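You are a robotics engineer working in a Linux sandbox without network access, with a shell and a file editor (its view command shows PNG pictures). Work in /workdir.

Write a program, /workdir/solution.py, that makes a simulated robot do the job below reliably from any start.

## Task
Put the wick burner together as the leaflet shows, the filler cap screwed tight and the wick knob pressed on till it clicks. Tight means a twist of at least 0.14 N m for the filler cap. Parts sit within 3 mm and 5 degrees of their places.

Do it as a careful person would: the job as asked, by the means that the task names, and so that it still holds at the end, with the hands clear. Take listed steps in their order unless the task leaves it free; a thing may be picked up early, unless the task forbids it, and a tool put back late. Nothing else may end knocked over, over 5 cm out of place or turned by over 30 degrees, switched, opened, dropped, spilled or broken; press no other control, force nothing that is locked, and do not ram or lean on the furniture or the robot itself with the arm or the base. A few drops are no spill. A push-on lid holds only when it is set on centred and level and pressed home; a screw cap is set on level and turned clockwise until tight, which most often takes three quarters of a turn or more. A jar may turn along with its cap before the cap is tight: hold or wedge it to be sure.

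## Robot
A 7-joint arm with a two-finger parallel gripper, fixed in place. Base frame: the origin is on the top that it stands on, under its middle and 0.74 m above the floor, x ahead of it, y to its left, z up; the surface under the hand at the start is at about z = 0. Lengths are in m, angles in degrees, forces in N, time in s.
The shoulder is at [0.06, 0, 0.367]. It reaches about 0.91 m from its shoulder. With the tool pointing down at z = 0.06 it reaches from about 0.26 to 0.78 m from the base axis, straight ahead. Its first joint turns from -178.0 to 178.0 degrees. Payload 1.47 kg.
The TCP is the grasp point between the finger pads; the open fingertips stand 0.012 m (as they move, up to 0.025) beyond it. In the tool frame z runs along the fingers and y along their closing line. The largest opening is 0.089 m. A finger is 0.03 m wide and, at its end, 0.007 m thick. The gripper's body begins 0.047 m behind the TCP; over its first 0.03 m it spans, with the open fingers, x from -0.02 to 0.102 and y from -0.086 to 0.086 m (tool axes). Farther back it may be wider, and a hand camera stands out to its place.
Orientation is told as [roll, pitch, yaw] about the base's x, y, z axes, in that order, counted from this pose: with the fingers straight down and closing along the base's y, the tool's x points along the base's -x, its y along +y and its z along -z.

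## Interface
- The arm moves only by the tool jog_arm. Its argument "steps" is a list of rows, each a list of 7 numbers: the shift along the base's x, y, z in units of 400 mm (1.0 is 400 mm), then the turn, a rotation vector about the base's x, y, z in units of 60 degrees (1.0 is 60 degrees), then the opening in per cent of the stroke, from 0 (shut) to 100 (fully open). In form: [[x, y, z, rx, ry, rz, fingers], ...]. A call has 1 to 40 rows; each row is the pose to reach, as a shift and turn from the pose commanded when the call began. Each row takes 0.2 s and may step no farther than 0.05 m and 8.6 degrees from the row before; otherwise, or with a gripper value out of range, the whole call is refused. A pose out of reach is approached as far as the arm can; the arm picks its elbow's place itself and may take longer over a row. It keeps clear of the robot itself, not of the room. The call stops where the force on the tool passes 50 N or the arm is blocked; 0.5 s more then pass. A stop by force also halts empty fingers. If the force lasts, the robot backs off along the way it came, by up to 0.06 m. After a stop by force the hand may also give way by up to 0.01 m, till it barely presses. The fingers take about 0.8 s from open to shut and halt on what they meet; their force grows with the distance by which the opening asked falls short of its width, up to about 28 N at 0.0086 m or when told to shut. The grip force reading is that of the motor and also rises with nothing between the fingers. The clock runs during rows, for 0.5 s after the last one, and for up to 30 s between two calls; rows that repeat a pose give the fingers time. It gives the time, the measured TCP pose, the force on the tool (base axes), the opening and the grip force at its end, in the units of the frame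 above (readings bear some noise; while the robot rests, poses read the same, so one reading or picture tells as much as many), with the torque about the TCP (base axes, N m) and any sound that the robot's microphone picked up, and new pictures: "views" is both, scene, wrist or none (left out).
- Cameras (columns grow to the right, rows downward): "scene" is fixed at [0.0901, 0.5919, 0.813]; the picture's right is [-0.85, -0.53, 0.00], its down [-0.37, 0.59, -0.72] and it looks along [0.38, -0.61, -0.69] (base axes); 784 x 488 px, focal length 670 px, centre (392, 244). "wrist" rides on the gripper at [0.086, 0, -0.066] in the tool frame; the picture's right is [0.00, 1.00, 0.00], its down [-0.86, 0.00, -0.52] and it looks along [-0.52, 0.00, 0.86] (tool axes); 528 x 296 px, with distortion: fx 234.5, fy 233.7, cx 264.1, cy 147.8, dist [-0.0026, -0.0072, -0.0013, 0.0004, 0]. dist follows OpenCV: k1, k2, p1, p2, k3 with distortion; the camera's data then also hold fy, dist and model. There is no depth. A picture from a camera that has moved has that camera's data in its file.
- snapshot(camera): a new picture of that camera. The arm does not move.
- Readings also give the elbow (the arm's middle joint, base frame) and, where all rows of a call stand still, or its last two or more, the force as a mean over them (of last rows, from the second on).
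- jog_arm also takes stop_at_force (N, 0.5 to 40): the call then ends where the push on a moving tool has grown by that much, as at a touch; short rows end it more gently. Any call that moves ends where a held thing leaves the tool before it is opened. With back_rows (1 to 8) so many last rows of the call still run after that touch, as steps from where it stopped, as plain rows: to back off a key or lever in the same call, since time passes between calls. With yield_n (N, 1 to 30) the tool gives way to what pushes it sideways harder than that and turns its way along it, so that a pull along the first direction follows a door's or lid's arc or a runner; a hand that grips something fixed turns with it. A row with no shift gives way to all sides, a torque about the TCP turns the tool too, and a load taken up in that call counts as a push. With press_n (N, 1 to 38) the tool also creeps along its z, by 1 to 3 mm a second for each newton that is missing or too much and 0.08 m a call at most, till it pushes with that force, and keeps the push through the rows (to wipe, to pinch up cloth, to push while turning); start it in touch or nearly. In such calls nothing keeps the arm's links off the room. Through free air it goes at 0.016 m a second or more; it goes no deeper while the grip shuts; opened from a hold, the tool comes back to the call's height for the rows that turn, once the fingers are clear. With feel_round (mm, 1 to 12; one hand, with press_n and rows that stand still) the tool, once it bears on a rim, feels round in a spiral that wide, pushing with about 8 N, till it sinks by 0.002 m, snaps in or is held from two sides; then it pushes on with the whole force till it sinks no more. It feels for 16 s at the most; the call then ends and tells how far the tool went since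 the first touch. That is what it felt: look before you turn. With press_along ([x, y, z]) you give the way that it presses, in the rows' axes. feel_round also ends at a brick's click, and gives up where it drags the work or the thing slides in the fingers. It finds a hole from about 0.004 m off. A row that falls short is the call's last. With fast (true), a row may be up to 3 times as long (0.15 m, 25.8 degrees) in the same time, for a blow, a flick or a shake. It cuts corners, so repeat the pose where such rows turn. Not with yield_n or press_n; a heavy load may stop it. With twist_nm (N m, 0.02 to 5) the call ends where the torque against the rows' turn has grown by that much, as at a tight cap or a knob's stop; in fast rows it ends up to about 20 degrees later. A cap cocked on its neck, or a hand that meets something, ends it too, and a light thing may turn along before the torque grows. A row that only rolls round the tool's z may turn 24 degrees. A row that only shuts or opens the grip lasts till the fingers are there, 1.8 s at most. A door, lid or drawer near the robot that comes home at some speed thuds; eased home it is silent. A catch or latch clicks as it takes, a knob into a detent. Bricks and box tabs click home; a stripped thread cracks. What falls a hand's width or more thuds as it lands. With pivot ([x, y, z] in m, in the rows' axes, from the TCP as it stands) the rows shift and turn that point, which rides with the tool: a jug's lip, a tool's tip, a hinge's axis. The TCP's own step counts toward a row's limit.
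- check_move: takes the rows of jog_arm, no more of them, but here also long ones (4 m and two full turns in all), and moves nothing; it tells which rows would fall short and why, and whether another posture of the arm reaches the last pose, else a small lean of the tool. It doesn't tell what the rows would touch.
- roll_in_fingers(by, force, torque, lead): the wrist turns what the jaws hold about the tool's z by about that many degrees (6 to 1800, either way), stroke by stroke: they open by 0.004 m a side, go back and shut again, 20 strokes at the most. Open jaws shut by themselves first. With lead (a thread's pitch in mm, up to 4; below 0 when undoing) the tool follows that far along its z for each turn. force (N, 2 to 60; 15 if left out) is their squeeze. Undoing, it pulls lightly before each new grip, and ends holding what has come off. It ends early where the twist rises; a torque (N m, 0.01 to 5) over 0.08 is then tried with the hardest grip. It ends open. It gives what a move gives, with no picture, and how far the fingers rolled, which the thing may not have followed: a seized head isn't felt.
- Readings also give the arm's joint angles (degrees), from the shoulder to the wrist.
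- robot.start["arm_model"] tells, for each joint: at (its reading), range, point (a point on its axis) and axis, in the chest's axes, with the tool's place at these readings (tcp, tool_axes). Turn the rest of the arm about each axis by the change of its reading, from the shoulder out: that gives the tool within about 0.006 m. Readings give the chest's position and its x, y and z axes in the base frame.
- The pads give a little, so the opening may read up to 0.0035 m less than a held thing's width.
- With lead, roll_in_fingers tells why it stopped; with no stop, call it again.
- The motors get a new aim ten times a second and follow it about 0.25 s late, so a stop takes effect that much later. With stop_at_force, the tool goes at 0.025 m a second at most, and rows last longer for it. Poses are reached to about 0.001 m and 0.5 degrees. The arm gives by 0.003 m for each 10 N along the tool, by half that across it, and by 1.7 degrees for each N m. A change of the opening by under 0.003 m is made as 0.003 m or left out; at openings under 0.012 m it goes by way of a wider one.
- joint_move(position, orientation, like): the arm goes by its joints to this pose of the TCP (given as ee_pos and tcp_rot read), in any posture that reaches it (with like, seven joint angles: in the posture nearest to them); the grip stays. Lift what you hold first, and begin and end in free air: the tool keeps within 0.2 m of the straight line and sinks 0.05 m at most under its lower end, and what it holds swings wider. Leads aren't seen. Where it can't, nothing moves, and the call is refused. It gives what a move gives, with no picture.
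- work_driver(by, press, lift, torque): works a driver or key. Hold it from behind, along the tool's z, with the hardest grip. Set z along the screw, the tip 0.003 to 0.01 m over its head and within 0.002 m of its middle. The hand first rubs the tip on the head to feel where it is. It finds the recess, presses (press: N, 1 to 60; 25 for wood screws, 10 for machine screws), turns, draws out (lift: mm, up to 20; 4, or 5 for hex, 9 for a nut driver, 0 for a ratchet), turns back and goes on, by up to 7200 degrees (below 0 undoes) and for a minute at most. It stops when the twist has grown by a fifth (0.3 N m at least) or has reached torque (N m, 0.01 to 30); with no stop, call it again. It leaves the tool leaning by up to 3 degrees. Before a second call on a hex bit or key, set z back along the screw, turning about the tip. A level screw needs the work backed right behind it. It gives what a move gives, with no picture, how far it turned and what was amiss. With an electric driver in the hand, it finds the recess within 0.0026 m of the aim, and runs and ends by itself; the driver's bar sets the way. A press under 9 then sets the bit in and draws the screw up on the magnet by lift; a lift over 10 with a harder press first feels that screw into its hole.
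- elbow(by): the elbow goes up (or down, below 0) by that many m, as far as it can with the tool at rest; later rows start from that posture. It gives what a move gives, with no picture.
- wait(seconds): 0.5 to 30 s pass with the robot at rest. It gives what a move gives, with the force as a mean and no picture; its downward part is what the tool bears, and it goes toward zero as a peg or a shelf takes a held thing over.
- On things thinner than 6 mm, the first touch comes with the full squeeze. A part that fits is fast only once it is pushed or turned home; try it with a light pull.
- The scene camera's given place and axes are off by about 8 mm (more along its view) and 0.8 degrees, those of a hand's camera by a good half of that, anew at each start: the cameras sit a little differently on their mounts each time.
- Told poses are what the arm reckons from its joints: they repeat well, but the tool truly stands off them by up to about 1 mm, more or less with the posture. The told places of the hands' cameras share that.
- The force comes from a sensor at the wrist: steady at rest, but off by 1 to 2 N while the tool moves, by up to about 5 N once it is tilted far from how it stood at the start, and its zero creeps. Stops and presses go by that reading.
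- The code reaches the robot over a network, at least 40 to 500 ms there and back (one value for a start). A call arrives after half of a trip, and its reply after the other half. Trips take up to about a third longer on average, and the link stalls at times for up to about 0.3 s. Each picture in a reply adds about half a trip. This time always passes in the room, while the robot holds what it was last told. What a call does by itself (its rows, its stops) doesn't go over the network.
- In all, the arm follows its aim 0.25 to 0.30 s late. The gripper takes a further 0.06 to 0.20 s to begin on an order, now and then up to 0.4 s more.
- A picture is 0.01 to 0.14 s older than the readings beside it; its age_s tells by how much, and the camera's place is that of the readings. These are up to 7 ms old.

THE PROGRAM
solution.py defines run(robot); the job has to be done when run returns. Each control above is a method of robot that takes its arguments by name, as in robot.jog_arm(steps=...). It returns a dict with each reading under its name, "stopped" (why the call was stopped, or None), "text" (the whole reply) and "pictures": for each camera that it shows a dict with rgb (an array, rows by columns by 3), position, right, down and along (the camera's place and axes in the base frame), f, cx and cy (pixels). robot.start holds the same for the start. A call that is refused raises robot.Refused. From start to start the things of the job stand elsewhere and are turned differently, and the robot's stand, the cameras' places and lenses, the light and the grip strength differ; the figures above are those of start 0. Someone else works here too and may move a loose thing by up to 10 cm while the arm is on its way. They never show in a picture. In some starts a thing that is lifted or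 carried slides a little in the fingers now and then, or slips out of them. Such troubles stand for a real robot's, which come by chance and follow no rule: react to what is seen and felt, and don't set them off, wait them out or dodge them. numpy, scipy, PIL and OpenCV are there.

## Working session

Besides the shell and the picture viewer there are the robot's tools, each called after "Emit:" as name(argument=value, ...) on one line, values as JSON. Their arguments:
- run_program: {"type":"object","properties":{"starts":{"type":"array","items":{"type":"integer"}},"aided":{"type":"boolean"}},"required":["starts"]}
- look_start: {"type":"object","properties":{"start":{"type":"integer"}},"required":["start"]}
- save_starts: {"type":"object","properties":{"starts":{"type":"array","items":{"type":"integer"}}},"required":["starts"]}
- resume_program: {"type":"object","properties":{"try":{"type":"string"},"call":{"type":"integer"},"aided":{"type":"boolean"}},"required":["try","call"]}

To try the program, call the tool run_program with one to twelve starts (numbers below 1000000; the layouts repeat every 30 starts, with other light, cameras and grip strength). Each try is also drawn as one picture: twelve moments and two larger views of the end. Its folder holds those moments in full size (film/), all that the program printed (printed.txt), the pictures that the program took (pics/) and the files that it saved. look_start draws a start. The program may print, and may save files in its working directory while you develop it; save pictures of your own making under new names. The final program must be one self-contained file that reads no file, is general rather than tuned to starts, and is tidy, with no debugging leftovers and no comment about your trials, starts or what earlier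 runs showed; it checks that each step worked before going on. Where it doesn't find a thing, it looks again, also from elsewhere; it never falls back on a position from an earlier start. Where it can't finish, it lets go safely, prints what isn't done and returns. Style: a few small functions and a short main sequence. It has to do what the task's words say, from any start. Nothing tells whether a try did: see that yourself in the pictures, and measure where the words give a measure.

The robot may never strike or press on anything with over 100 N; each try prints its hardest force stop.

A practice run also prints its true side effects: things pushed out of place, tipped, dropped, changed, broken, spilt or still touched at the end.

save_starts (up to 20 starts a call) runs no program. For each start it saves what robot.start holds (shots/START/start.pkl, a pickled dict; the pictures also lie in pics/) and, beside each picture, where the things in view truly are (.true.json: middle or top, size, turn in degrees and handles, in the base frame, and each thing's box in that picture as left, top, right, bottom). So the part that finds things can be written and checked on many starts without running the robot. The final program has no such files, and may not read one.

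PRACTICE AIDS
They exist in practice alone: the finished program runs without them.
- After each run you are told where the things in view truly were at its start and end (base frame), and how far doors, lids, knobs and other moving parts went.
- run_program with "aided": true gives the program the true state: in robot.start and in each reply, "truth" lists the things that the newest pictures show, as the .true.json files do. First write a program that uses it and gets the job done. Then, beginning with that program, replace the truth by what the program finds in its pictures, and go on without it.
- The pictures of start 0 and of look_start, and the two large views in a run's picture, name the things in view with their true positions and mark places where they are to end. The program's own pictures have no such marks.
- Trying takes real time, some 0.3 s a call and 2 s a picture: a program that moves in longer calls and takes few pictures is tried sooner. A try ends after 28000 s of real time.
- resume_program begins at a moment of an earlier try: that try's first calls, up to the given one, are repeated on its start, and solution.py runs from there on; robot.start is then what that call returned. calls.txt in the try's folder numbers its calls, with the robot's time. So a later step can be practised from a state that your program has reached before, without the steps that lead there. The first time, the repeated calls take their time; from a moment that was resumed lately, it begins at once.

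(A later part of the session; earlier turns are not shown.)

```bash
cd /workdir/runs/004_start0 && ls . pics film; cat calls.txt | cut -c1-200; grep -v "^\[{'name" printed.txt | cut -c1-900 | grep -v chest
```

```text
.:
calls.txt
film
film.png
log.pkl
pics
printed.txt
solution.py

film:
00_0s.png
01_8s.png
02_8s.png
03_12s.png
04_12s.png
05_15s.png
06_15s.png
07_21s.png
08_21s.png
09_23s.png
10_23s.png
11_24s.png

pics:
000_scene.json
000_scene.png
000_wrist.json
000_wrist.png
001_wrist.json
001_wrist.png
002_wrist.json
002_wrist.png
003_wrist.json
003_wrist.png
004_wrist.json
004_wrist.png
006_wrist.json
006_wrist.png
007_scene.json
007_scene.png
007_wrist.json
007_wrist.png
008_wrist.json
008_wrist.png
009_scene.json
009_scene.png
009_wrist.json
009_wrist.png
019_scene.json
019_scene.png
019_wrist.json
019_wrist.png
020_wrist.json
020_wrist.png
1 1.6 s jog_arm
2 3.4 s jog_arm
3 4.3 s jog_arm
4 8.0 s jog_arm
5 10.3 s jog_arm
6 11.8 s jog_arm
7 13.6 s jog_arm
8 15.4 s jog_arm
9 17.2 s jog_arm
10 17.3 s check_move
11 17.5 s check_move
12 17.6 s check_move
13 17.7 s check_move
14 17.9 s check_move
15 18.1 s check_move
16 21.1 s jog_arm
17 22.6 s jog_arm
18 24.0 s jog_arm
time_s: 1.6
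ee_pos: [0.481, -0.1106, 0.2198]
tcp_rot: [0.2, 0.1, 0.0]
force: [0.5, 0.2, 0.1]
ft_torque: [-0.04, 0.08, -0.01]
finger_gap: 0.0887
grip_force: 0.0
joint angles: [82.2, -36.6, -91.5, 130.2, -44.4, 58.0, -162.1]
elbow: [0.0878, -0.181, 0.601]
joints allow a turn about the tool's z of: [360.0, -20.0]
time_s: 3.4
ee_pos: [0.4861, -0.1194, 0.2191]
tcp_rot: [-0.1, 0.0, 31.5]
force: [0.2, -0.2, 0.3]
ft_torque: [0.03, 0.02, 0.01]
finger_gap: 0.0887
grip_force: 0.1
joint angles: [91.6, -96.6, -71.8, 124.7, -85.1, 108.7, -175.4]
elbow: [0.118, -0.2911, 0.35]
out of reach, approached as far as the arm can: row 5 (row 5: joint 7 at its end (1 is at the shoulder); short by 0.002 m and 6.0 degrees)
joints allow a turn about the tool's z of: [350.0, 0.0]
time_s: 4.3
ee_pos: [0.4859, -0.1194, 0.219]
tcp_rot: [0.1, 0.1, 31.6]
force: [0.3, 0.2, 0.4]
ft_torque: [-0.04, 0.06, 0.01]
finger_gap: 0.0887
grip_force: 0.1
joint angles: [94.1, -103.1, -68.4, 124.5, -88.9, 115.1, -175.2]
elbow: [0.1301, -0.2859, 0.3198]
out of reach, approached as far as the arm can: row 1 (row 1: joint 7 at its end (1 is at the shoulder); short by 0.003 m and 7.0 degrees)
joints allow a turn about the tool's z of: [350.0, 0.0]
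time_s: 8.0
ee_pos: [0.4556, -0.1024, 0.2191]
tcp_rot: [-0.1, -0.2, -88.4]
force: [0.2, 0.0, 0.4]
ft_torque: [0.0, 0.05, 0.0]
finger_gap: 0.0887
grip_force: 0.0
joint angles: [86.6, -92.3, -73.2, 131.4, -80.6, 104.3, -52.8]
elbow: [0.0931, -0.2959, 0.3701]
joints allow a turn about the tool's z of: [230.0, -120.0]
time_s: 10.3
ee_pos: [0.4666, -0.0854, 0.2194]
tcp_rot: [0.1, -0.2, -148.3]
force: [0.1, -0.1, 0.1]
ft_torque: [0.01, 0.02, 0.0]
finger_gap: 0.0887
grip_force: 0.1
joint angles: [89.0, -88.1, -74.9, 130.3, -78.7, 100.4, 8.8]
elbow: [0.1061, -0.2931, 0.39]
joints allow a turn about the tool's z of: [170.0, -180.0]
time_s: 13.6
ee_pos: [0.3096, 0.0904, 0.119]
tcp_rot: [-0.1, -0.2, -88.4]
force: [0.3, 0.0, 0.2]
ft_torque: [0.01, 0.04, 0.0]
finger_gap: 0.0887
grip_force: 0.0
joint angles: [92.0, -95.4, -90.5, 162.4, -92.0, 95.2, -17.3]
elbow: [0.1221, -0.2899, 0.339]
joints allow a turn about the tool's z of: [190.0, -150.0]
time_s: 15.4
ee_pos: [0.3102, 0.0905, 0.0743]
tcp_rot: [-0.2, 0.0, -88.5]
force: [0.1, 0.2, 0.3]
mean force: [0.25, 0.14, 0.04]
ft_torque: [-0.03, 0.01, 0.01]
finger_gap: 0.0264
grip_force: 0.1
joint angles: [91.5, -95.0, -101.5, 161.6, -102.3, 91.2, -18.0]
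elbow: [0.1189, -0.289, 0.3309]
joints allow a turn about the tool's z of: [190.0, -160.0]
[0.205, 0.031, 0.015] {'stopped': None, 'text': "would fall short: row 1 (row 1: the arm would meet the robot's body; short by 0.073 m and 0.0 degrees; no clear posture reaches the last pose from here)", 'would fall short': "row 1 (row 1: the arm would meet the robot's body; short by 0.073 m and 0.0 degrees; no clear posture reaches the last pose from here)", 'truth': [{'name': 'stove tank', 'centre': [0.501, -0.11, 0.086], 'size': [0.21, 0.21, 0.172], 'yaw': 171.0, 'tilt': 0, 'foot_top_z': [0.0, 0.172]}, {'name': 'stove wick', 'centre': [0.367, 0.105, 0.025], 'size': [0.014, 0.014, 0.042], 'yaw': -174.0, 'tilt': 0, 'foot_top_z': [0.004, 0.046]}, {'name': 'stove wick', 'centre': [0.331, 0.101, 0.025], 'size': [0.014, 0.014, 0.042], 'yaw': -174.0, 'tilt': 0, 'foot_top_z': [0.004, 0.046]}, {'name': 'stove wick', 'centre': [0.295, 0.097, 0.025], 'size': [0.014, 0.014, 0.042], 'yaw': -174.0,
[0.205, 0.031, 0.015] {'stopped': None, 'text': "would fall short: row 1 (row 1: the arm would meet the robot's body; short by 0.034 m and 2.0 degrees; no clear posture reaches the last pose from here; it does with the tool turned by [0.0, 15.0, 0.0] degrees about the base axes)", 'would fall short': "row 1 (row 1: the arm would meet the robot's body; short by 0.034 m and 2.0 degrees; no clear posture reaches the last pose from here; it does with the tool turned by [0.0, 15.0, 0.0] degrees about the base axes)", 'truth': [{'name': 'stove tank', 'centre': [0.501, -0.11, 0.086], 'size': [0.21, 0.21, 0.172], 'yaw': 171.0, 'tilt': 0, 'foot_top_z': [0.0, 0.172]}, {'name': 'stove wick', 'centre': [0.367, 0.105, 0.025], 'size': [0.014, 0.014, 0.042], 'yaw': -174.0, 'tilt': 0, 'foot_top_z': [0.004, 0.046]},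 {'name': 'stove wick', 'centre': [0.331, 0.101, 0.025], 'size': [0.014, 0.014, 0.042], 'y
[0.205, 0.031, 0.015] {'stopped': None, 'text': "would fall short: row 1 (row 1: the arm would meet the robot's body; short by 0.094 m and 62.0 degrees; no clear posture reaches the last pose from here)", 'would fall short': "row 1 (row 1: the arm would meet the robot's body; short by 0.094 m and 62.0 degrees; no clear posture reaches the last pose from here)", 'truth': [{'name': 'stove tank', 'centre': [0.501, -0.11, 0.086], 'size': [0.21, 0.21, 0.172], 'yaw': 171.0, 'tilt': 0, 'foot_top_z': [0.0, 0.172]}, {'name': 'stove wick', 'centre': [0.367, 0.105, 0.025], 'size': [0.014, 0.014, 0.042], 'yaw': -174.0, 'tilt': 0, 'foot_top_z': [0.004, 0.046]}, {'name': 'stove wick', 'centre': [0.331, 0.101, 0.025], 'size': [0.014, 0.014, 0.042], 'yaw': -174.0, 'tilt': 0, 'foot_top_z': [0.004, 0.046]}, {'name': 'stove wick', 'centre': [0.295, 0.097, 0.025], 'size': [0.014, 0.014, 0.042], 'yaw': -174.
[0.822, 0.021, 0.012] {'stopped': None, 'text': 'would fall short: row 1 (row 1: the arm is stretched; short by 0.025 m and 0.0 degrees; no clear posture reaches the last pose from here; it does with the tool turned by [1.0, -30.0, 0.0] degrees about the base axes)', 'would fall short': 'row 1 (row 1: the arm is stretched; short by 0.025 m and 0.0 degrees; no clear posture reaches the last pose from here; it does with the tool turned by [1.0, -30.0, 0.0] degrees about the base axes)', 'truth': [{'name': 'stove tank', 'centre': [0.501, -0.11, 0.086], 'size': [0.21, 0.21, 0.172], 'yaw': 171.0, 'tilt': 0, 'foot_top_z': [0.0, 0.172]}, {'name': 'stove wick', 'centre': [0.367, 0.105, 0.025], 'size': [0.014, 0.014, 0.042], 'yaw': -174.0, 'tilt': 0, 'foot_top_z': [0.004, 0.046]}, {'name': 'stove wick', 'centre':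 [0.331, 0.101, 0.025], 'size': [0.014, 0.014, 0.042], 'yaw': -174.0, 'tilt': 0, 'foo
[0.822, 0.021, 0.012] {'stopped': None, 'text': 'every row is in reach', 'every row is in reach': '', 'truth': [{'name': 'stove tank', 'centre': [0.501, -0.11, 0.086], 'size': [0.21, 0.21, 0.172], 'yaw': 171.0, 'tilt': 0, 'foot_top_z': [0.0, 0.172]}, {'name': 'stove wick', 'centre': [0.367, 0.105, 0.025], 'size': [0.014, 0.014, 0.042], 'yaw': -174.0, 'tilt': 0, 'foot_top_z': [0.004, 0.046]}, {'name': 'stove wick', 'centre': [0.331, 0.101, 0.025], 'size': [0.014, 0.014, 0.042], 'yaw': -174.0, 'tilt': 0, 'foot_top_z': [0.004, 0.046]}, {'name': 'stove wick', 'centre': [0.295, 0.097, 0.025], 'size': [0.014, 0.014, 0.042], 'yaw': -174.0, 'tilt': 0, 'foot_top_z': [0.004, 0.046]}, {'name': 'stove wick', 'centre': [0.371, 0.069, 0.025], 'size': [0.014, 0.014, 0.042], 'yaw': -174.0, 'tilt': 0, 'foot_top_z': [0.004, 0.046]}, {'name': 'stove wick', 'centre': [0.299, 0.061, 0.025], 'size': [0.014, 0
[0.89, 0.021, 0.012] {'stopped': None, 'text': 'every row is in reach', 'every row is in reach': '', 'truth': [{'name': 'stove tank', 'centre': [0.501, -0.11, 0.086], 'size': [0.21, 0.21, 0.172], 'yaw': 171.0, 'tilt': 0, 'foot_top_z': [0.0, 0.172]}, {'name': 'stove wick', 'centre': [0.367, 0.105, 0.025], 'size': [0.014, 0.014, 0.042], 'yaw': -174.0, 'tilt': 0, 'foot_top_z': [0.004, 0.046]}, {'name': 'stove wick', 'centre': [0.331, 0.101, 0.025], 'size': [0.014, 0.014, 0.042], 'yaw': -174.0, 'tilt': 0, 'foot_top_z': [0.004, 0.046]}, {'name': 'stove wick', 'centre': [0.295, 0.097, 0.025], 'size': [0.014, 0.014, 0.042], 'yaw': -174.0, 'tilt': 0, 'foot_top_z': [0.004, 0.046]}, {'name': 'stove wick', 'centre': [0.371, 0.069, 0.025], 'size': [0.014, 0.014, 0.042], 'yaw': -174.0, 'tilt': 0, 'foot_top_z': [0.004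, 0.046]}, {'name': 'stove wick', 'centre': [0.299, 0.061, 0.025], 'size': [0.014, 0.
time_s: 22.6
ee_pos: [0.3745, -0.2126, 0.2491]
tcp_rot: [30.0, -1.0, -178.7]
force: [0.6, 0.0, 0.3]
ft_torque: [0.04, 0.07, -0.04]
finger_gap: 0.0887
grip_force: 0.1
joint angles: [67.9, -78.0, -68.6, 147.6, -90.1, 109.0, 32.1]
elbow: [-0.001, -0.28, 0.4471]
joints allow a turn about the tool's z of: [140.0, -200.0]
```

View /workdir/runs/004_start0/film.png

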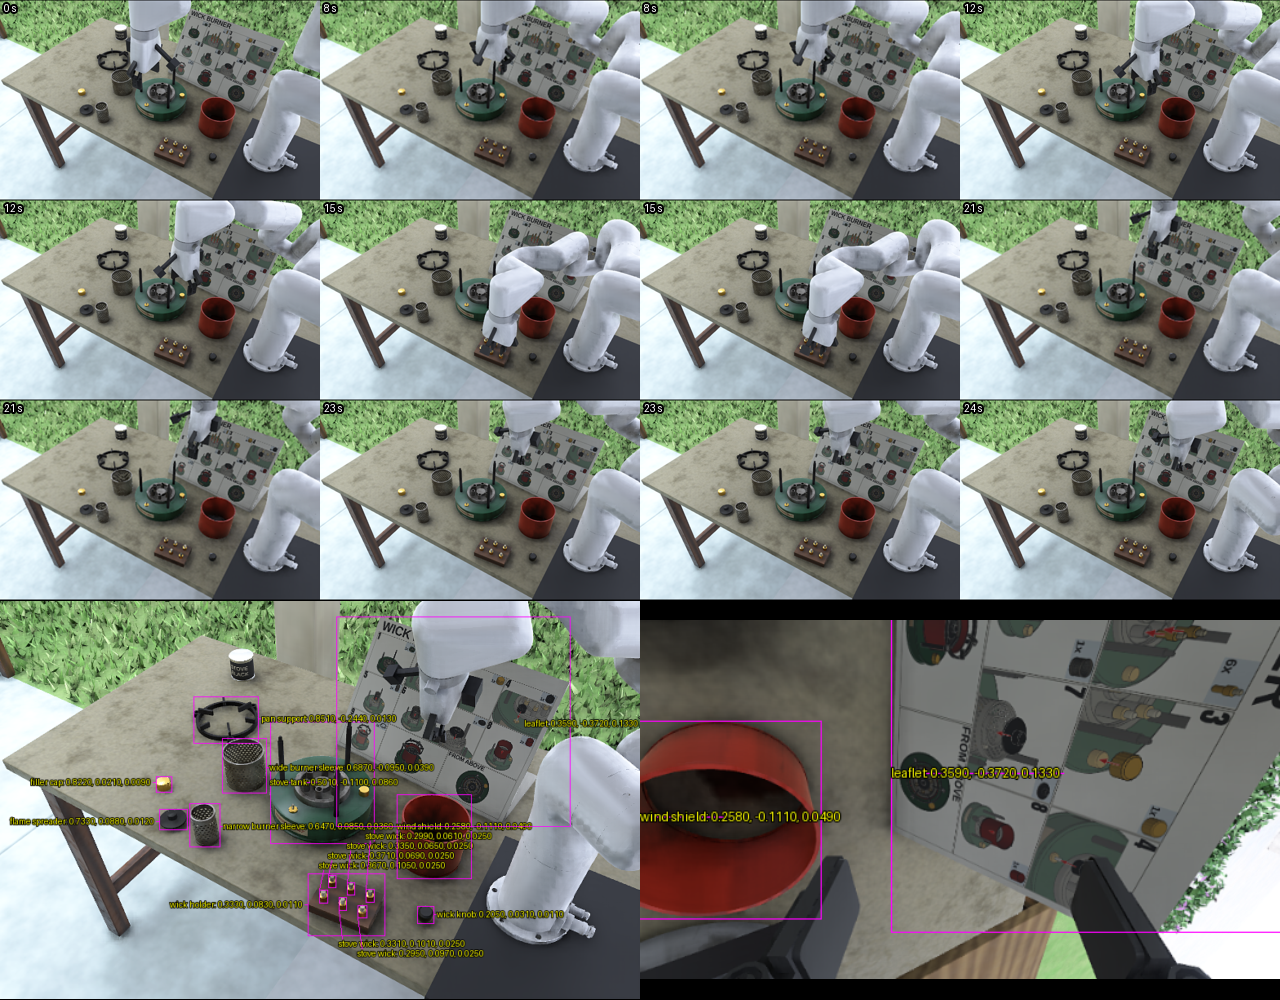

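```bash
cd /workdir && cat > tmp/mont.py <<'EOF'
import cv2,sys,numpy as np
def mont(files,out,cols=2,sc=1.5,crop=None):
    ims=[]
    for f in files:
        im=cv2.imread(f) if isinstance(f,str) else f
        if crop: im=im[crop[1]:crop[3],crop[0]:crop[2]]
        im=cv2.resize(im,None,fx=sc,fy=sc,interpolation=cv2.INTER_CUBIC)
        if isinstance(f,str): cv2.putText(im,f.split('/')[-1][:-4],(3,14),0,0.5,(0,255,255),1)
        ims.append(im)
    h=max(i.shape[0] for i in ims); w=max(i.shape[1] for i in ims)
    ims=[cv2.copyMakeBorder(i,0,h-i.shape[0],0,w-i.shape[1],0) for i in ims]
    while len(ims)%cols: ims.append(np.zeros_like(ims[0]))
    cv2.imwrite(out,np.vstack([np.hstack(ims[i:i+cols]) for i in range(0,len(ims),cols)]))
if __name__=='__main__':
    mont(sys.argv[3:],'/workdir/tmp/a.png',int(sys.argv[1]),float(sys.argv[2]))
EOF
cd runs/004_start0/pics; python3 /workdir/tmp/mont.py 2 1.5 001_wrist.png 004_wrist.png 006_wrist.png 007_wrist.png 008_wrist.png 009_wrist.png
```

```text
(no output)
```

View /workdir/tmp/a.png

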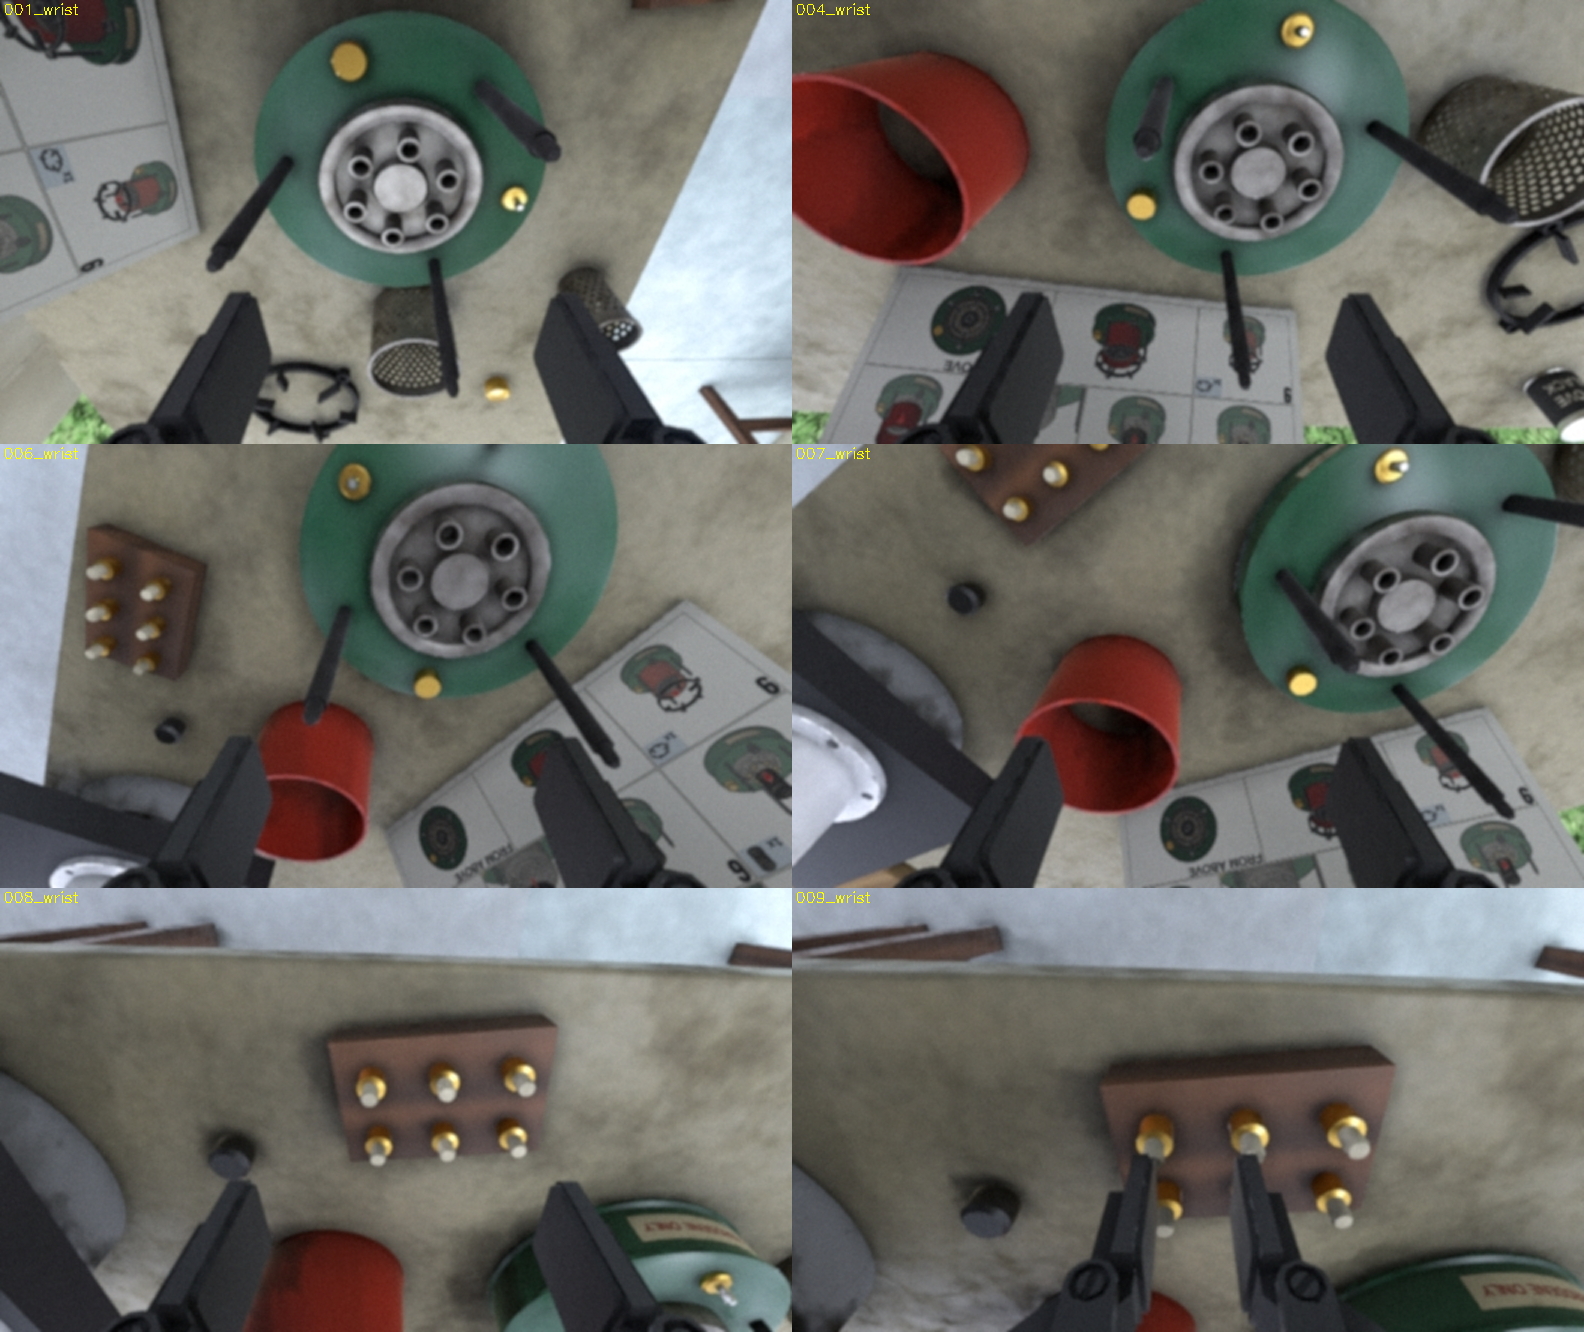

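```bash
cd /workdir && cat > tmp/pl.py <<'EOF'
import pickle,cv2,numpy as np,sys
sys.path.insert(0,'tmp')
from mont import mont
def proj(c,P):
    d=np.array(P,float)-c['position']; z=d@c['along']
    return np.stack([c['cx']+c['f']*(d@c['right'])/z,c['cy']+c['f']*(d@c['down'])/z],-1)
ims=[]
for i in (17,15,20,22,13,6):
    c=pickle.load(open(f'shots/{i}/start.pkl','rb'))['pictures']['scene']
    im=c['rgb'][...,::-1].copy()
    u=proj(c,[0.06,0,0.05]); x0=int(np.clip(u[0]-130,0,784-260)); y0=int(np.clip(u[1]-100,0,488-200))
    im=cv2.resize(im[y0:y0+200,x0:x0+260],None,fx=2.5,fy=2.5,interpolation=cv2.INTER_CUBIC)
    im=(255*(im/255.)**0.7).astype(np.uint8)
    for z,col in((0.1,(0,255,255)),(0.07,(255,255,0))):
        P=[[0.15,-0.16,z],[0.15,0.16,z],[-0.15,0.16,z],[-0.15,-0.16,z]]
        cv2.polylines(im,[np.int32((proj(c,P)-[x0,y0])*2.5)],True,col,1)
    a=np.linspace(0,6.28,50)
    cv2.polylines(im,[np.int32((proj(c,np.c_[0.1*np.cos(a),0.1*np.sin(a),0*a])-[x0,y0])*2.5)],True,(0,0,255),1)
    ims.append(im)
mont(ims,'tmp/a.png',2,1)
EOF
python3 tmp/pl.py
```

```text
(no output)
```

View /workdir/tmp/a.png

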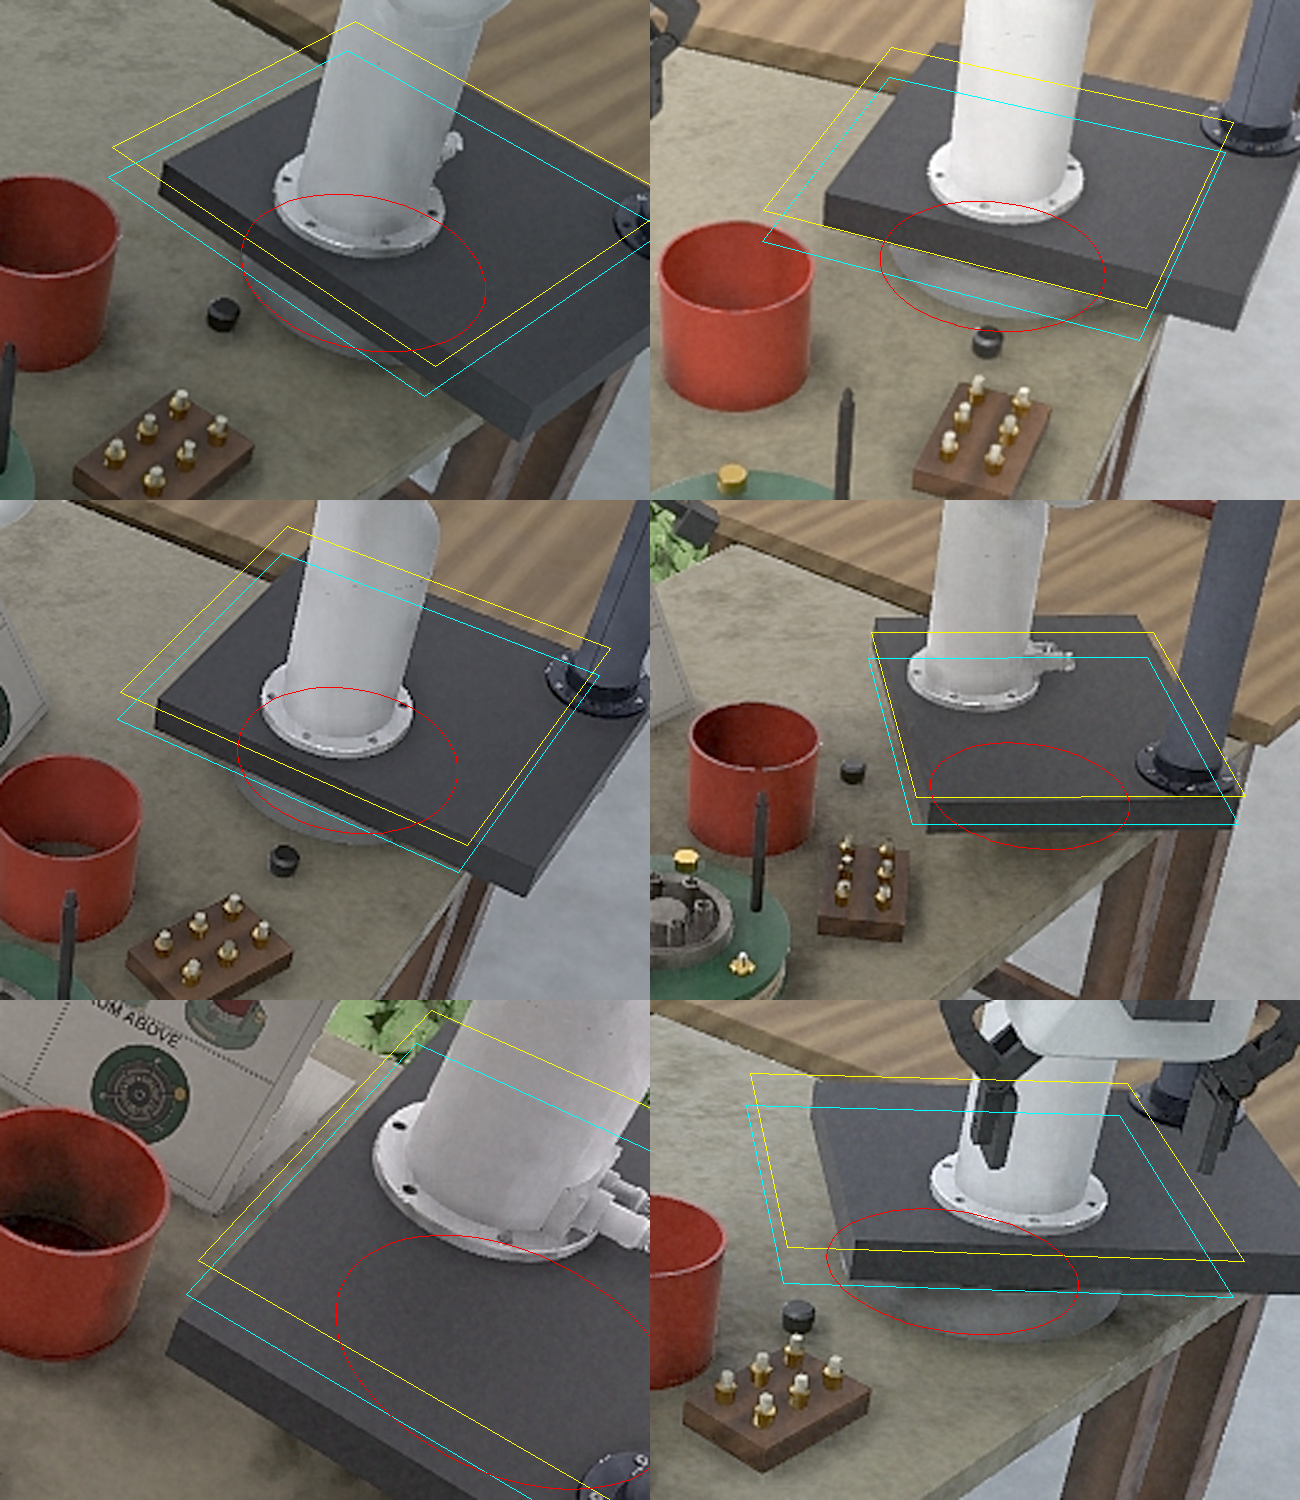

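```bash
cd /workdir && cat > dev/base.py <<'EOF'
import numpy as np, cv2, pickle, time
from scipy.spatial.transform import Rotation as Rot
R0=np.diag([-1.,1,-1])
def rot(yaw=0,pitch=0,roll=0):
    return Rot.from_euler('xyz',[roll,pitch,yaw],degrees=True).as_matrix()@R0
def az(p): return np.degrees(np.arctan2(p[1],p[0]-0.06))
class Arm:
    def __init__(s,robot):
        s.r=robot; s.last=robot.start; s.g=100; s.log=[]
    @property
    def p(s): return np.array(s.last['ee_pos'])
    @property
    def R(s): return Rot.from_euler('xyz',s.last['tcp_rot'],degrees=True).as_matrix()@R0
    def rows(s,p,R,g,step=0.04,ang=8,hold=0):
        d=np.array(p)-s.p; w=Rot.from_matrix(R@s.R.T).as_rotvec(degrees=True)
        n=int(max(1,np.ceil(np.linalg.norm(d)/step),np.ceil(np.linalg.norm(w)/ang)))
        r=[[*(d*k/n/0.4),*(w*k/n/60),g] for k in range(1,n+1)]
        return [[float(v) for v in x] for x in r+[r[-1]]*hold]
    def go(s,p=None,R=None,g=None,step=0.04,ang=8,hold=0,**kw):
        p=s.p if p is None else np.array(p,float); R=s.R if R is None else R; g=s.g if g is None else g
        s.last=s.r.jog_arm(steps=s.rows(p,R,g,step,ang,hold),**kw); s.g=g
        if s.last['stopped']: print('STOP',s.last['stopped'])
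        if 'out of reach' in s.last['text']: print('REACH',[l for l in s.last['text'].split('\n') if 'out of reach' in l])
        return s.last
    def jm(s,p,R):
        e=Rot.from_matrix(R@R0).as_euler('xyz',degrees=True)
        j7=(az(p)-e[2])%360-180
        s.last=s.r.joint_move(position=[float(v) for v in p],orientation=[float(v) for v in e],like=[float(az(p)),0,0,120,0,60,float(j7)])
    def snap(s,tag,cam='wrist'):
        rep=s.r.snapshot(camera=cam); s.log.append((tag,dict(s.last,pictures=rep['pictures']))); pickle.dump(s.log,open('log.pkl','wb'))
    def check(s,p,R):
        d=np.array(p)-s.p; w=Rot.from_matrix(R@s.R.T).as_rotvec(degrees=True)
        return s.r.check_move(steps=[[float(v) for v in [*(d/0.4),*(w/60),s.g]]])['text']
    def keep(s,tag=''):
        s.log.append((tag,s.last)); pickle.dump(s.log,open('log.pkl','wb'))
    def brief(s,tag=''):
        l=s.last; print(tag,l['time_s'],l['ee_pos'],l['tcp_rot'],'F',l['force'],'T',l['ft_torque'],'gap',l['finger_gap'],l['grip_force'],l['joint angles'])
def things(rep):
    D={}
    for t in rep['truth']:
        D.setdefault(t['name'],[]).append(t)
    return D
EOF
cat > dev/e2.py <<'EOF'
def run(robot):
    a=Arm(robot); T=things(robot.start)
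    P=lambda n: np.array(T[n][0]['centre'])*[1,1,0]
    c=P('stove tank')
    a.go(a.p+[0,0,0.03])
    a.jm(c+[0,0,0.3],rot(-90)); a.brief()
    for yaw in (-60,-120,-180,-240,-300):
        R=rot(yaw)
        a.go(c+[0,0,0.2]-R[:,0]*0.02,R,views='wrist',hold=2); a.keep('tank'); a.brief()
    a.go(c+[0,0,0.3],rot(-180))
    # leaflet
    for x,y,z in ((0.49,-0.285,0.26),(0.38,-0.275,0.26),(0.26,-0.26,0.26),(0.27,-0.25,0.18),(0.38,-0.26,0.18),(0.33,-0.23,0.13)):
        a.go([x+0.02,y+0.02,0.3],rot(-97,-25))
        a.go([x+0.02,y+0.02,z],rot(-97,-25),views='wrist',hold=2); a.keep('leaflet'); a.brief()
        a.go([x+0.02,y+0.02,0.3],rot(-97,-25))
    a.go(c+[0,0,0.3],rot(-120))
    for n,z in (('narrow burner sleeve',0.11),('flame spreader',0.06),('wide burner sleeve',0.12)):
        p=P(n)
        a.go(p+[0,0,0.25],rot(-180)); a.go(p+[0,0,z],rot(-180),views='wrist',hold=2); a.keep(n); a.brief(); a.go(p+[0,0,0.25],rot(-180))
    for n,z in (('filler cap',0.05),('pan support',0.08)):
        p=P(n); R=Rot.from_euler('y',-35,degrees=True).as_matrix()@rot(-180)
        a.go(p+[-0.08,0,0.25],R); a.go(p+[-0.02,0,z],R,views='wrist',hold=2); a.keep(n); a.brief(); a.go(p+[-0.08,0,0.25],R)
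    a.go(c+[0,0,0.3],rot(-180))
    a.go([0.3,0.06,0.25],rot(-180)); a.go([0.3,0.06,0.09],rot(-180),views='wrist',hold=2); a.keep('knob'); a.brief()
    a.go([0.33,0.08,0.08],rot(-180,-20),views='wrist',hold=2); a.keep('knob'); a.brief()
    a.go([0.33,0.06,0.25],rot(-180))
EOF
cat dev/base.py dev/e2.py > solution.py
```

```text
(no output)
```

Emit:
run_program(starts=[0], aided=true)

```text
start 0: the program ran to its end; ended at 95 s after 47 calls; force stops 0; side effects: none; picture: runs/005_start0/film.png
truly, at the start (base frame, m): stove tank middle [0.501, -0.11, 0.086], turned 171.0 degrees; stove wick middle [0.367, 0.105, 0.025], turned -174.0 degrees; stove wick middle [0.331, 0.101, 0.025], turned -174.0 degrees; stove wick middle [0.295, 0.097, 0.025], turned -174.0 degrees; stove wick middle [0.371, 0.069, 0.025], turned -174.0 degrees; stove wick middle [0.335, 0.065, 0.025], turned -174.0 degrees; stove wick middle [0.299, 0.061, 0.025], turned -174.0 degrees; narrow burner sleeve middle [0.647, 0.085, 0.036], turned -175.0 degrees; flame spreader middle [0.733, 0.088, 0.012], turned -157.0 degrees; wide burner sleeve middle [0.687, -0.095, 0.039], turned -179.0 degrees; wind shield middle [0.258, -0.111, 0.049], turned 175.0 degrees; pan support middle [0.851, -0.244, 0.013], turned 164.0 degrees; filler cap middle [0.822, 0.021, 0.009], turned -162.0 degrees; wick knob middle [0.205, 0.031, 0.011], turned -149.0 degrees; wick holder middle [0.333, 0.083, 0.011], turned -174.0 degrees
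truly, at the end (base frame, m): stove tank middle [0.501, -0.11, 0.086], turned 171.0 degrees; stove wick middle [0.367, 0.105, 0.025], turned -174.0 degrees; stove wick middle [0.331, 0.101, 0.025], turned -174.0 degrees; stove wick middle [0.295, 0.097, 0.025], turned -174.0 degrees; stove wick middle [0.371, 0.069, 0.025], turned -174.0 degrees; stove wick middle [0.335, 0.065, 0.025], turned -174.0 degrees; stove wick middle [0.299, 0.061, 0.025], turned -174.0 degrees; narrow burner sleeve middle [0.647, 0.085, 0.036], turned -175.0 degrees; flame spreader middle [0.733, 0.088, 0.012], turned -157.0 degrees; wide burner sleeve middle [0.687, -0.095, 0.039], turned -179.0 degrees; wind shield middle [0.258, -0.111, 0.049], turned 175.0 degrees; pan support middle [0.851, -0.244, 0.013], turned 164.0 degrees; filler cap middle [0.822, 0.021, 0.009], turned -162.0 degrees; wick knob middle [0.205, 0.031, 0.011], turned -149.0 degrees; wick holder middle [0.333, 0.083, 0.011], turned -174.0 degrees
19.9] F [0.3, 0.0, 0.0] T [-0.01, 0.04, 0.0] gap 0.0887 0.2 [-10.8, 7.0, -5.7, 131.5, 1.1, 41.3, -77.3]
 10.8 [0.4803, -0.1104, 0.2007] [0.1, 0.1, -180.0] F [0.1, -0.1, 0.2] T [0.02, 0.02, 0.0] gap 0.0887 0.1 [-6.4, 4.5, -8.3, 134.6, 0.9, 40.8, -15.3]
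 13.6 [0.4913, -0.0927, 0.1993] [0.1, 0.1, 119.8] F [0.1, -0.1, 0.2] T [0.01, 0.01, 0.01] gap 0.0887 0.1 [-2.0, 5.8, -10.1, 133.1, 1.4, 41.2, 47.1]
 16.4 [0.5107, -0.0931, 0.1999] [-0.2, -0.1, 60.0] F [0.2, 0.0, 0.1] T [-0.01, 0.03, 0.0] gap 0.0887 0.0 [2.1, 9.0, -13.9, 129.2, 3.3, 41.9, 105.9]
 24.4 [0.5099, -0.2653, 0.26] [0.2, -25.1, -97.2] F [0.0, 0.0, 0.3] T [0.02, -0.02, 0.01] gap 0.0887 0.1 [-9.2, 10.7, -13.9, 119.5, -30.1, 47.0, -85.4]
 28.2 [0.3997, -0.2555, 0.2601] [-0.1, -25.1, -96.8] F [0.2, -0.1, 0.3] T [0.02, 0.03, -0.01] gap 0.0887 0.0 [-11.9, -8.3, -15.9, 141.0, -38.3, 44.3, -83.7]
 32.2 [0.2801, -0.2399, 0.2603] [0.0, -24.6, -97.2] F [0.1, 0.1, 0.4] T [0.01, 0.0, 0.0] gap 0.0887 0.1 [-17.8, -33.5, -19.0, 161.0, -45.3, 48.3, -87.4]
 35.8 [0.2901, -0.2306, 0.1793] [0.0, -25.0, -97.3] F [0.1, 0.1, 0.2] T [0.01, 0.02, -0.01] gap 0.0887 0.0 [-20.8, -16.2, -18.4, 163.5, -58.1, 31.2, -71.1]
 42.0 [0.4006, -0.2396, 0.1798] [0.1, -25.0, -97.3] F [0.1, 0.0, 0.1] T [0.0, 0.02, 0.0] gap 0.0887 0.0 [-12.0, 2.4, -16.1, 144.5, -45.9, 32.3, -71.7]
 48.2 [0.35, -0.2101, 0.1303] [0.0, -25.3, -97.0] F [0.1, -0.2, 0.3] T [0.04, 0.01, 0.01] gap 0.0887 0.1 [-15.5, 3.1, -14.5, 154.0, -62.2, 25.6, -55.3]
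 57.4 [0.6479, 0.0851, 0.1102] [0.0, 0.1, -179.7] F [0.1, -0.1, 0.2] T [0.01, 0.01, 0.01] gap 0.0887 0.1 [12.7, 40.3, -5.1, 97.2, 4.9, 42.6, 4.9]
 63.8 [0.7326, 0.0879, 0.0602] [0.2, 0.3, -179.7] F [0.2, -0.1, 0.6] T [0.01, 0.04, 0.01] gap 0.0887 0.1 [10.1, 62.4, -4.2, 65.7, 4.5, 51.8, 5.1]
 70.0 [0.6872, -0.0951, 0.1198] [0.0, -0.2, -179.7] F [0.2, -0.1, 0.5] T [0.01, 0.02, 0.0] gap 0.0887 0.0 [-3.1, 46.7, -7.3, 84.0, 7.0, 49.9, -12.9]
 75.6 [0.8028, 0.0237, 0.05] [0.1, 35.3, -179.8] F [0.0, 0.0, 0.1] T [0.01, 0.01, 0.0] gap 0.0887 0.1 [4.7, 63.5, -2.5, 83.1, 7.2, -1.8, -3.1]
 83.3 [0.831, -0.2457, 0.0802] [-0.1, 35.0, -180.0] F [0.2, 0.0, -0.1] T [0.0, 0.02, 0.01] gap 0.0887 0.0 [-24.2, 74.3, 10.4, 54.5, 11.4, 19.6, -34.1]
 91.8 [0.3004, 0.06, 0.0902] [0.0, -0.2, 179.9] F [0.1, 0.0, 0.2] T [-0.01, 0.02, 0.0] gap 0.0887 0.1 [-9.0, -2.8, 25.3, 172.9, 7.1, 9.8, 9.4]
 93.5 [0.3298, 0.0796, 0.0803] [-0.3, -20.1, -179.7] F [-0.2, 0.0, 0.2] T [0.0, -0.03, 0.01] gap 0.0887 0.1 [-10.0, 13.7, 22.2, 150.0, -1.2, 36.9, 13.3]
```

```bash
cd /workdir && cat > tmp/lg.py <<'EOF'
import pickle,sys,cv2,numpy as np
sys.path.insert(0,'/workdir/tmp')
from mont import mont
def load(run): return pickle.load(open(f'/workdir/runs/{run}/log.pkl','rb'))
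def bgr(rep,cam='wrist',gam=1.0):
    im=rep['pictures'][cam]['rgb'][...,::-1]
    return (255*(im/255.)**gam).astype(np.uint8)
EOF
python3 - <<'EOF'
import sys; sys.path.insert(0,'/workdir/tmp')
from lg import *
L=load('005_start0')
print([t for t,_ in L])
mont([cv2.rotate(bgr(r,gam=0.7),cv2.ROTATE_180) for t,r in L if t=='leaflet'],'/workdir/tmp/a.png',2,1.6)
EOF
```

```text
['tank', 'tank', 'tank', 'tank', 'tank', 'leaflet', 'leaflet', 'leaflet', 'leaflet', 'leaflet', 'leaflet', 'narrow burner sleeve', 'flame spreader', 'wide burner sleeve', 'filler cap', 'pan support', 'knob', 'knob']
```

View /workdir/tmp/a.png

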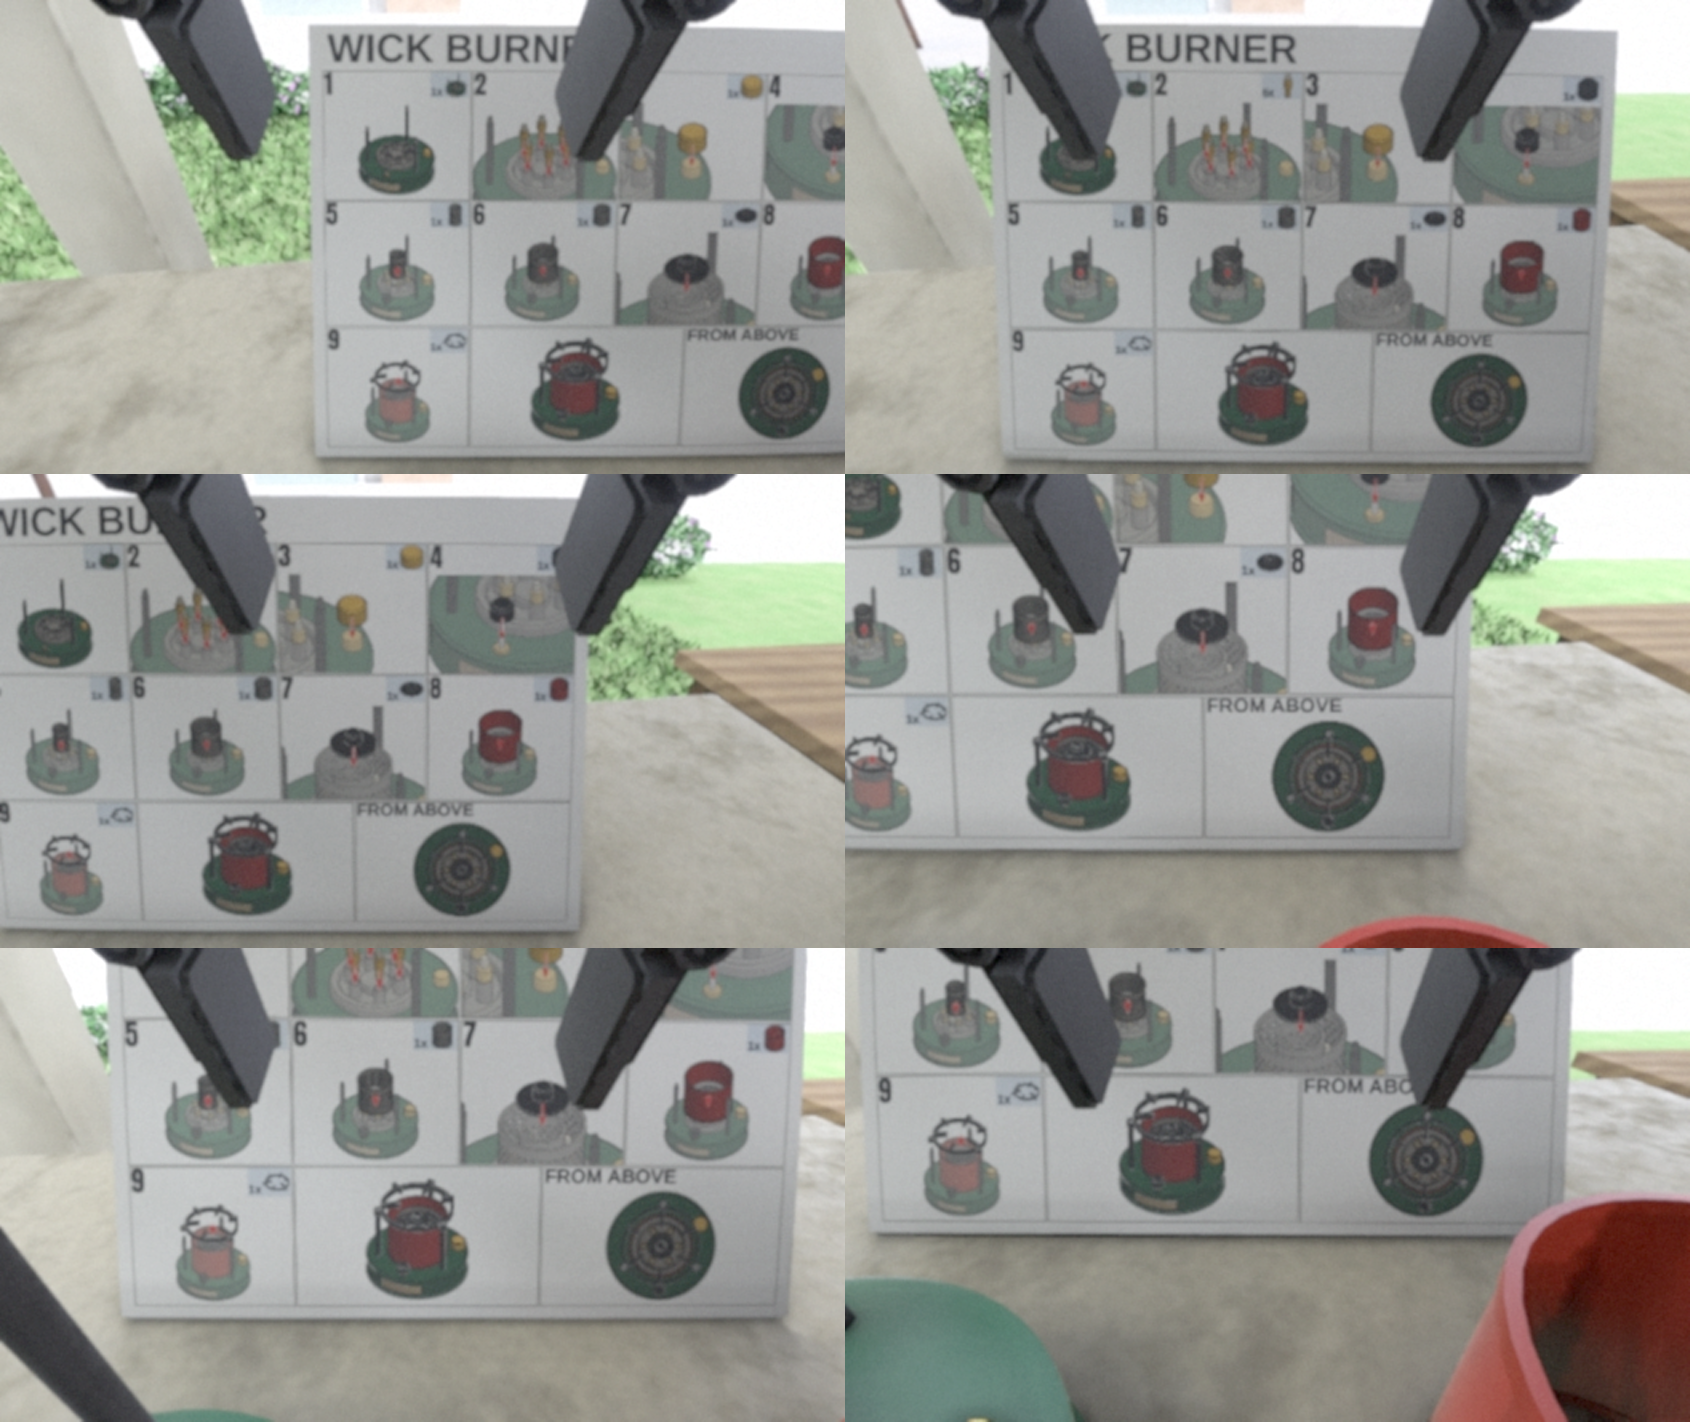

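```bash
cd /workdir && python3 - <<'EOF'
import sys; sys.path.insert(0,'/workdir/tmp')
from lg import *
L=load('005_start0')
ims=[bgr(r,gam=0.7) for t,r in L if t!='leaflet']
mont([ims[i] for i in (0,3,5,6,7,8,9,11)],'/workdir/tmp/a.png',2,1.5)
EOF
```

```text
(no output)
```

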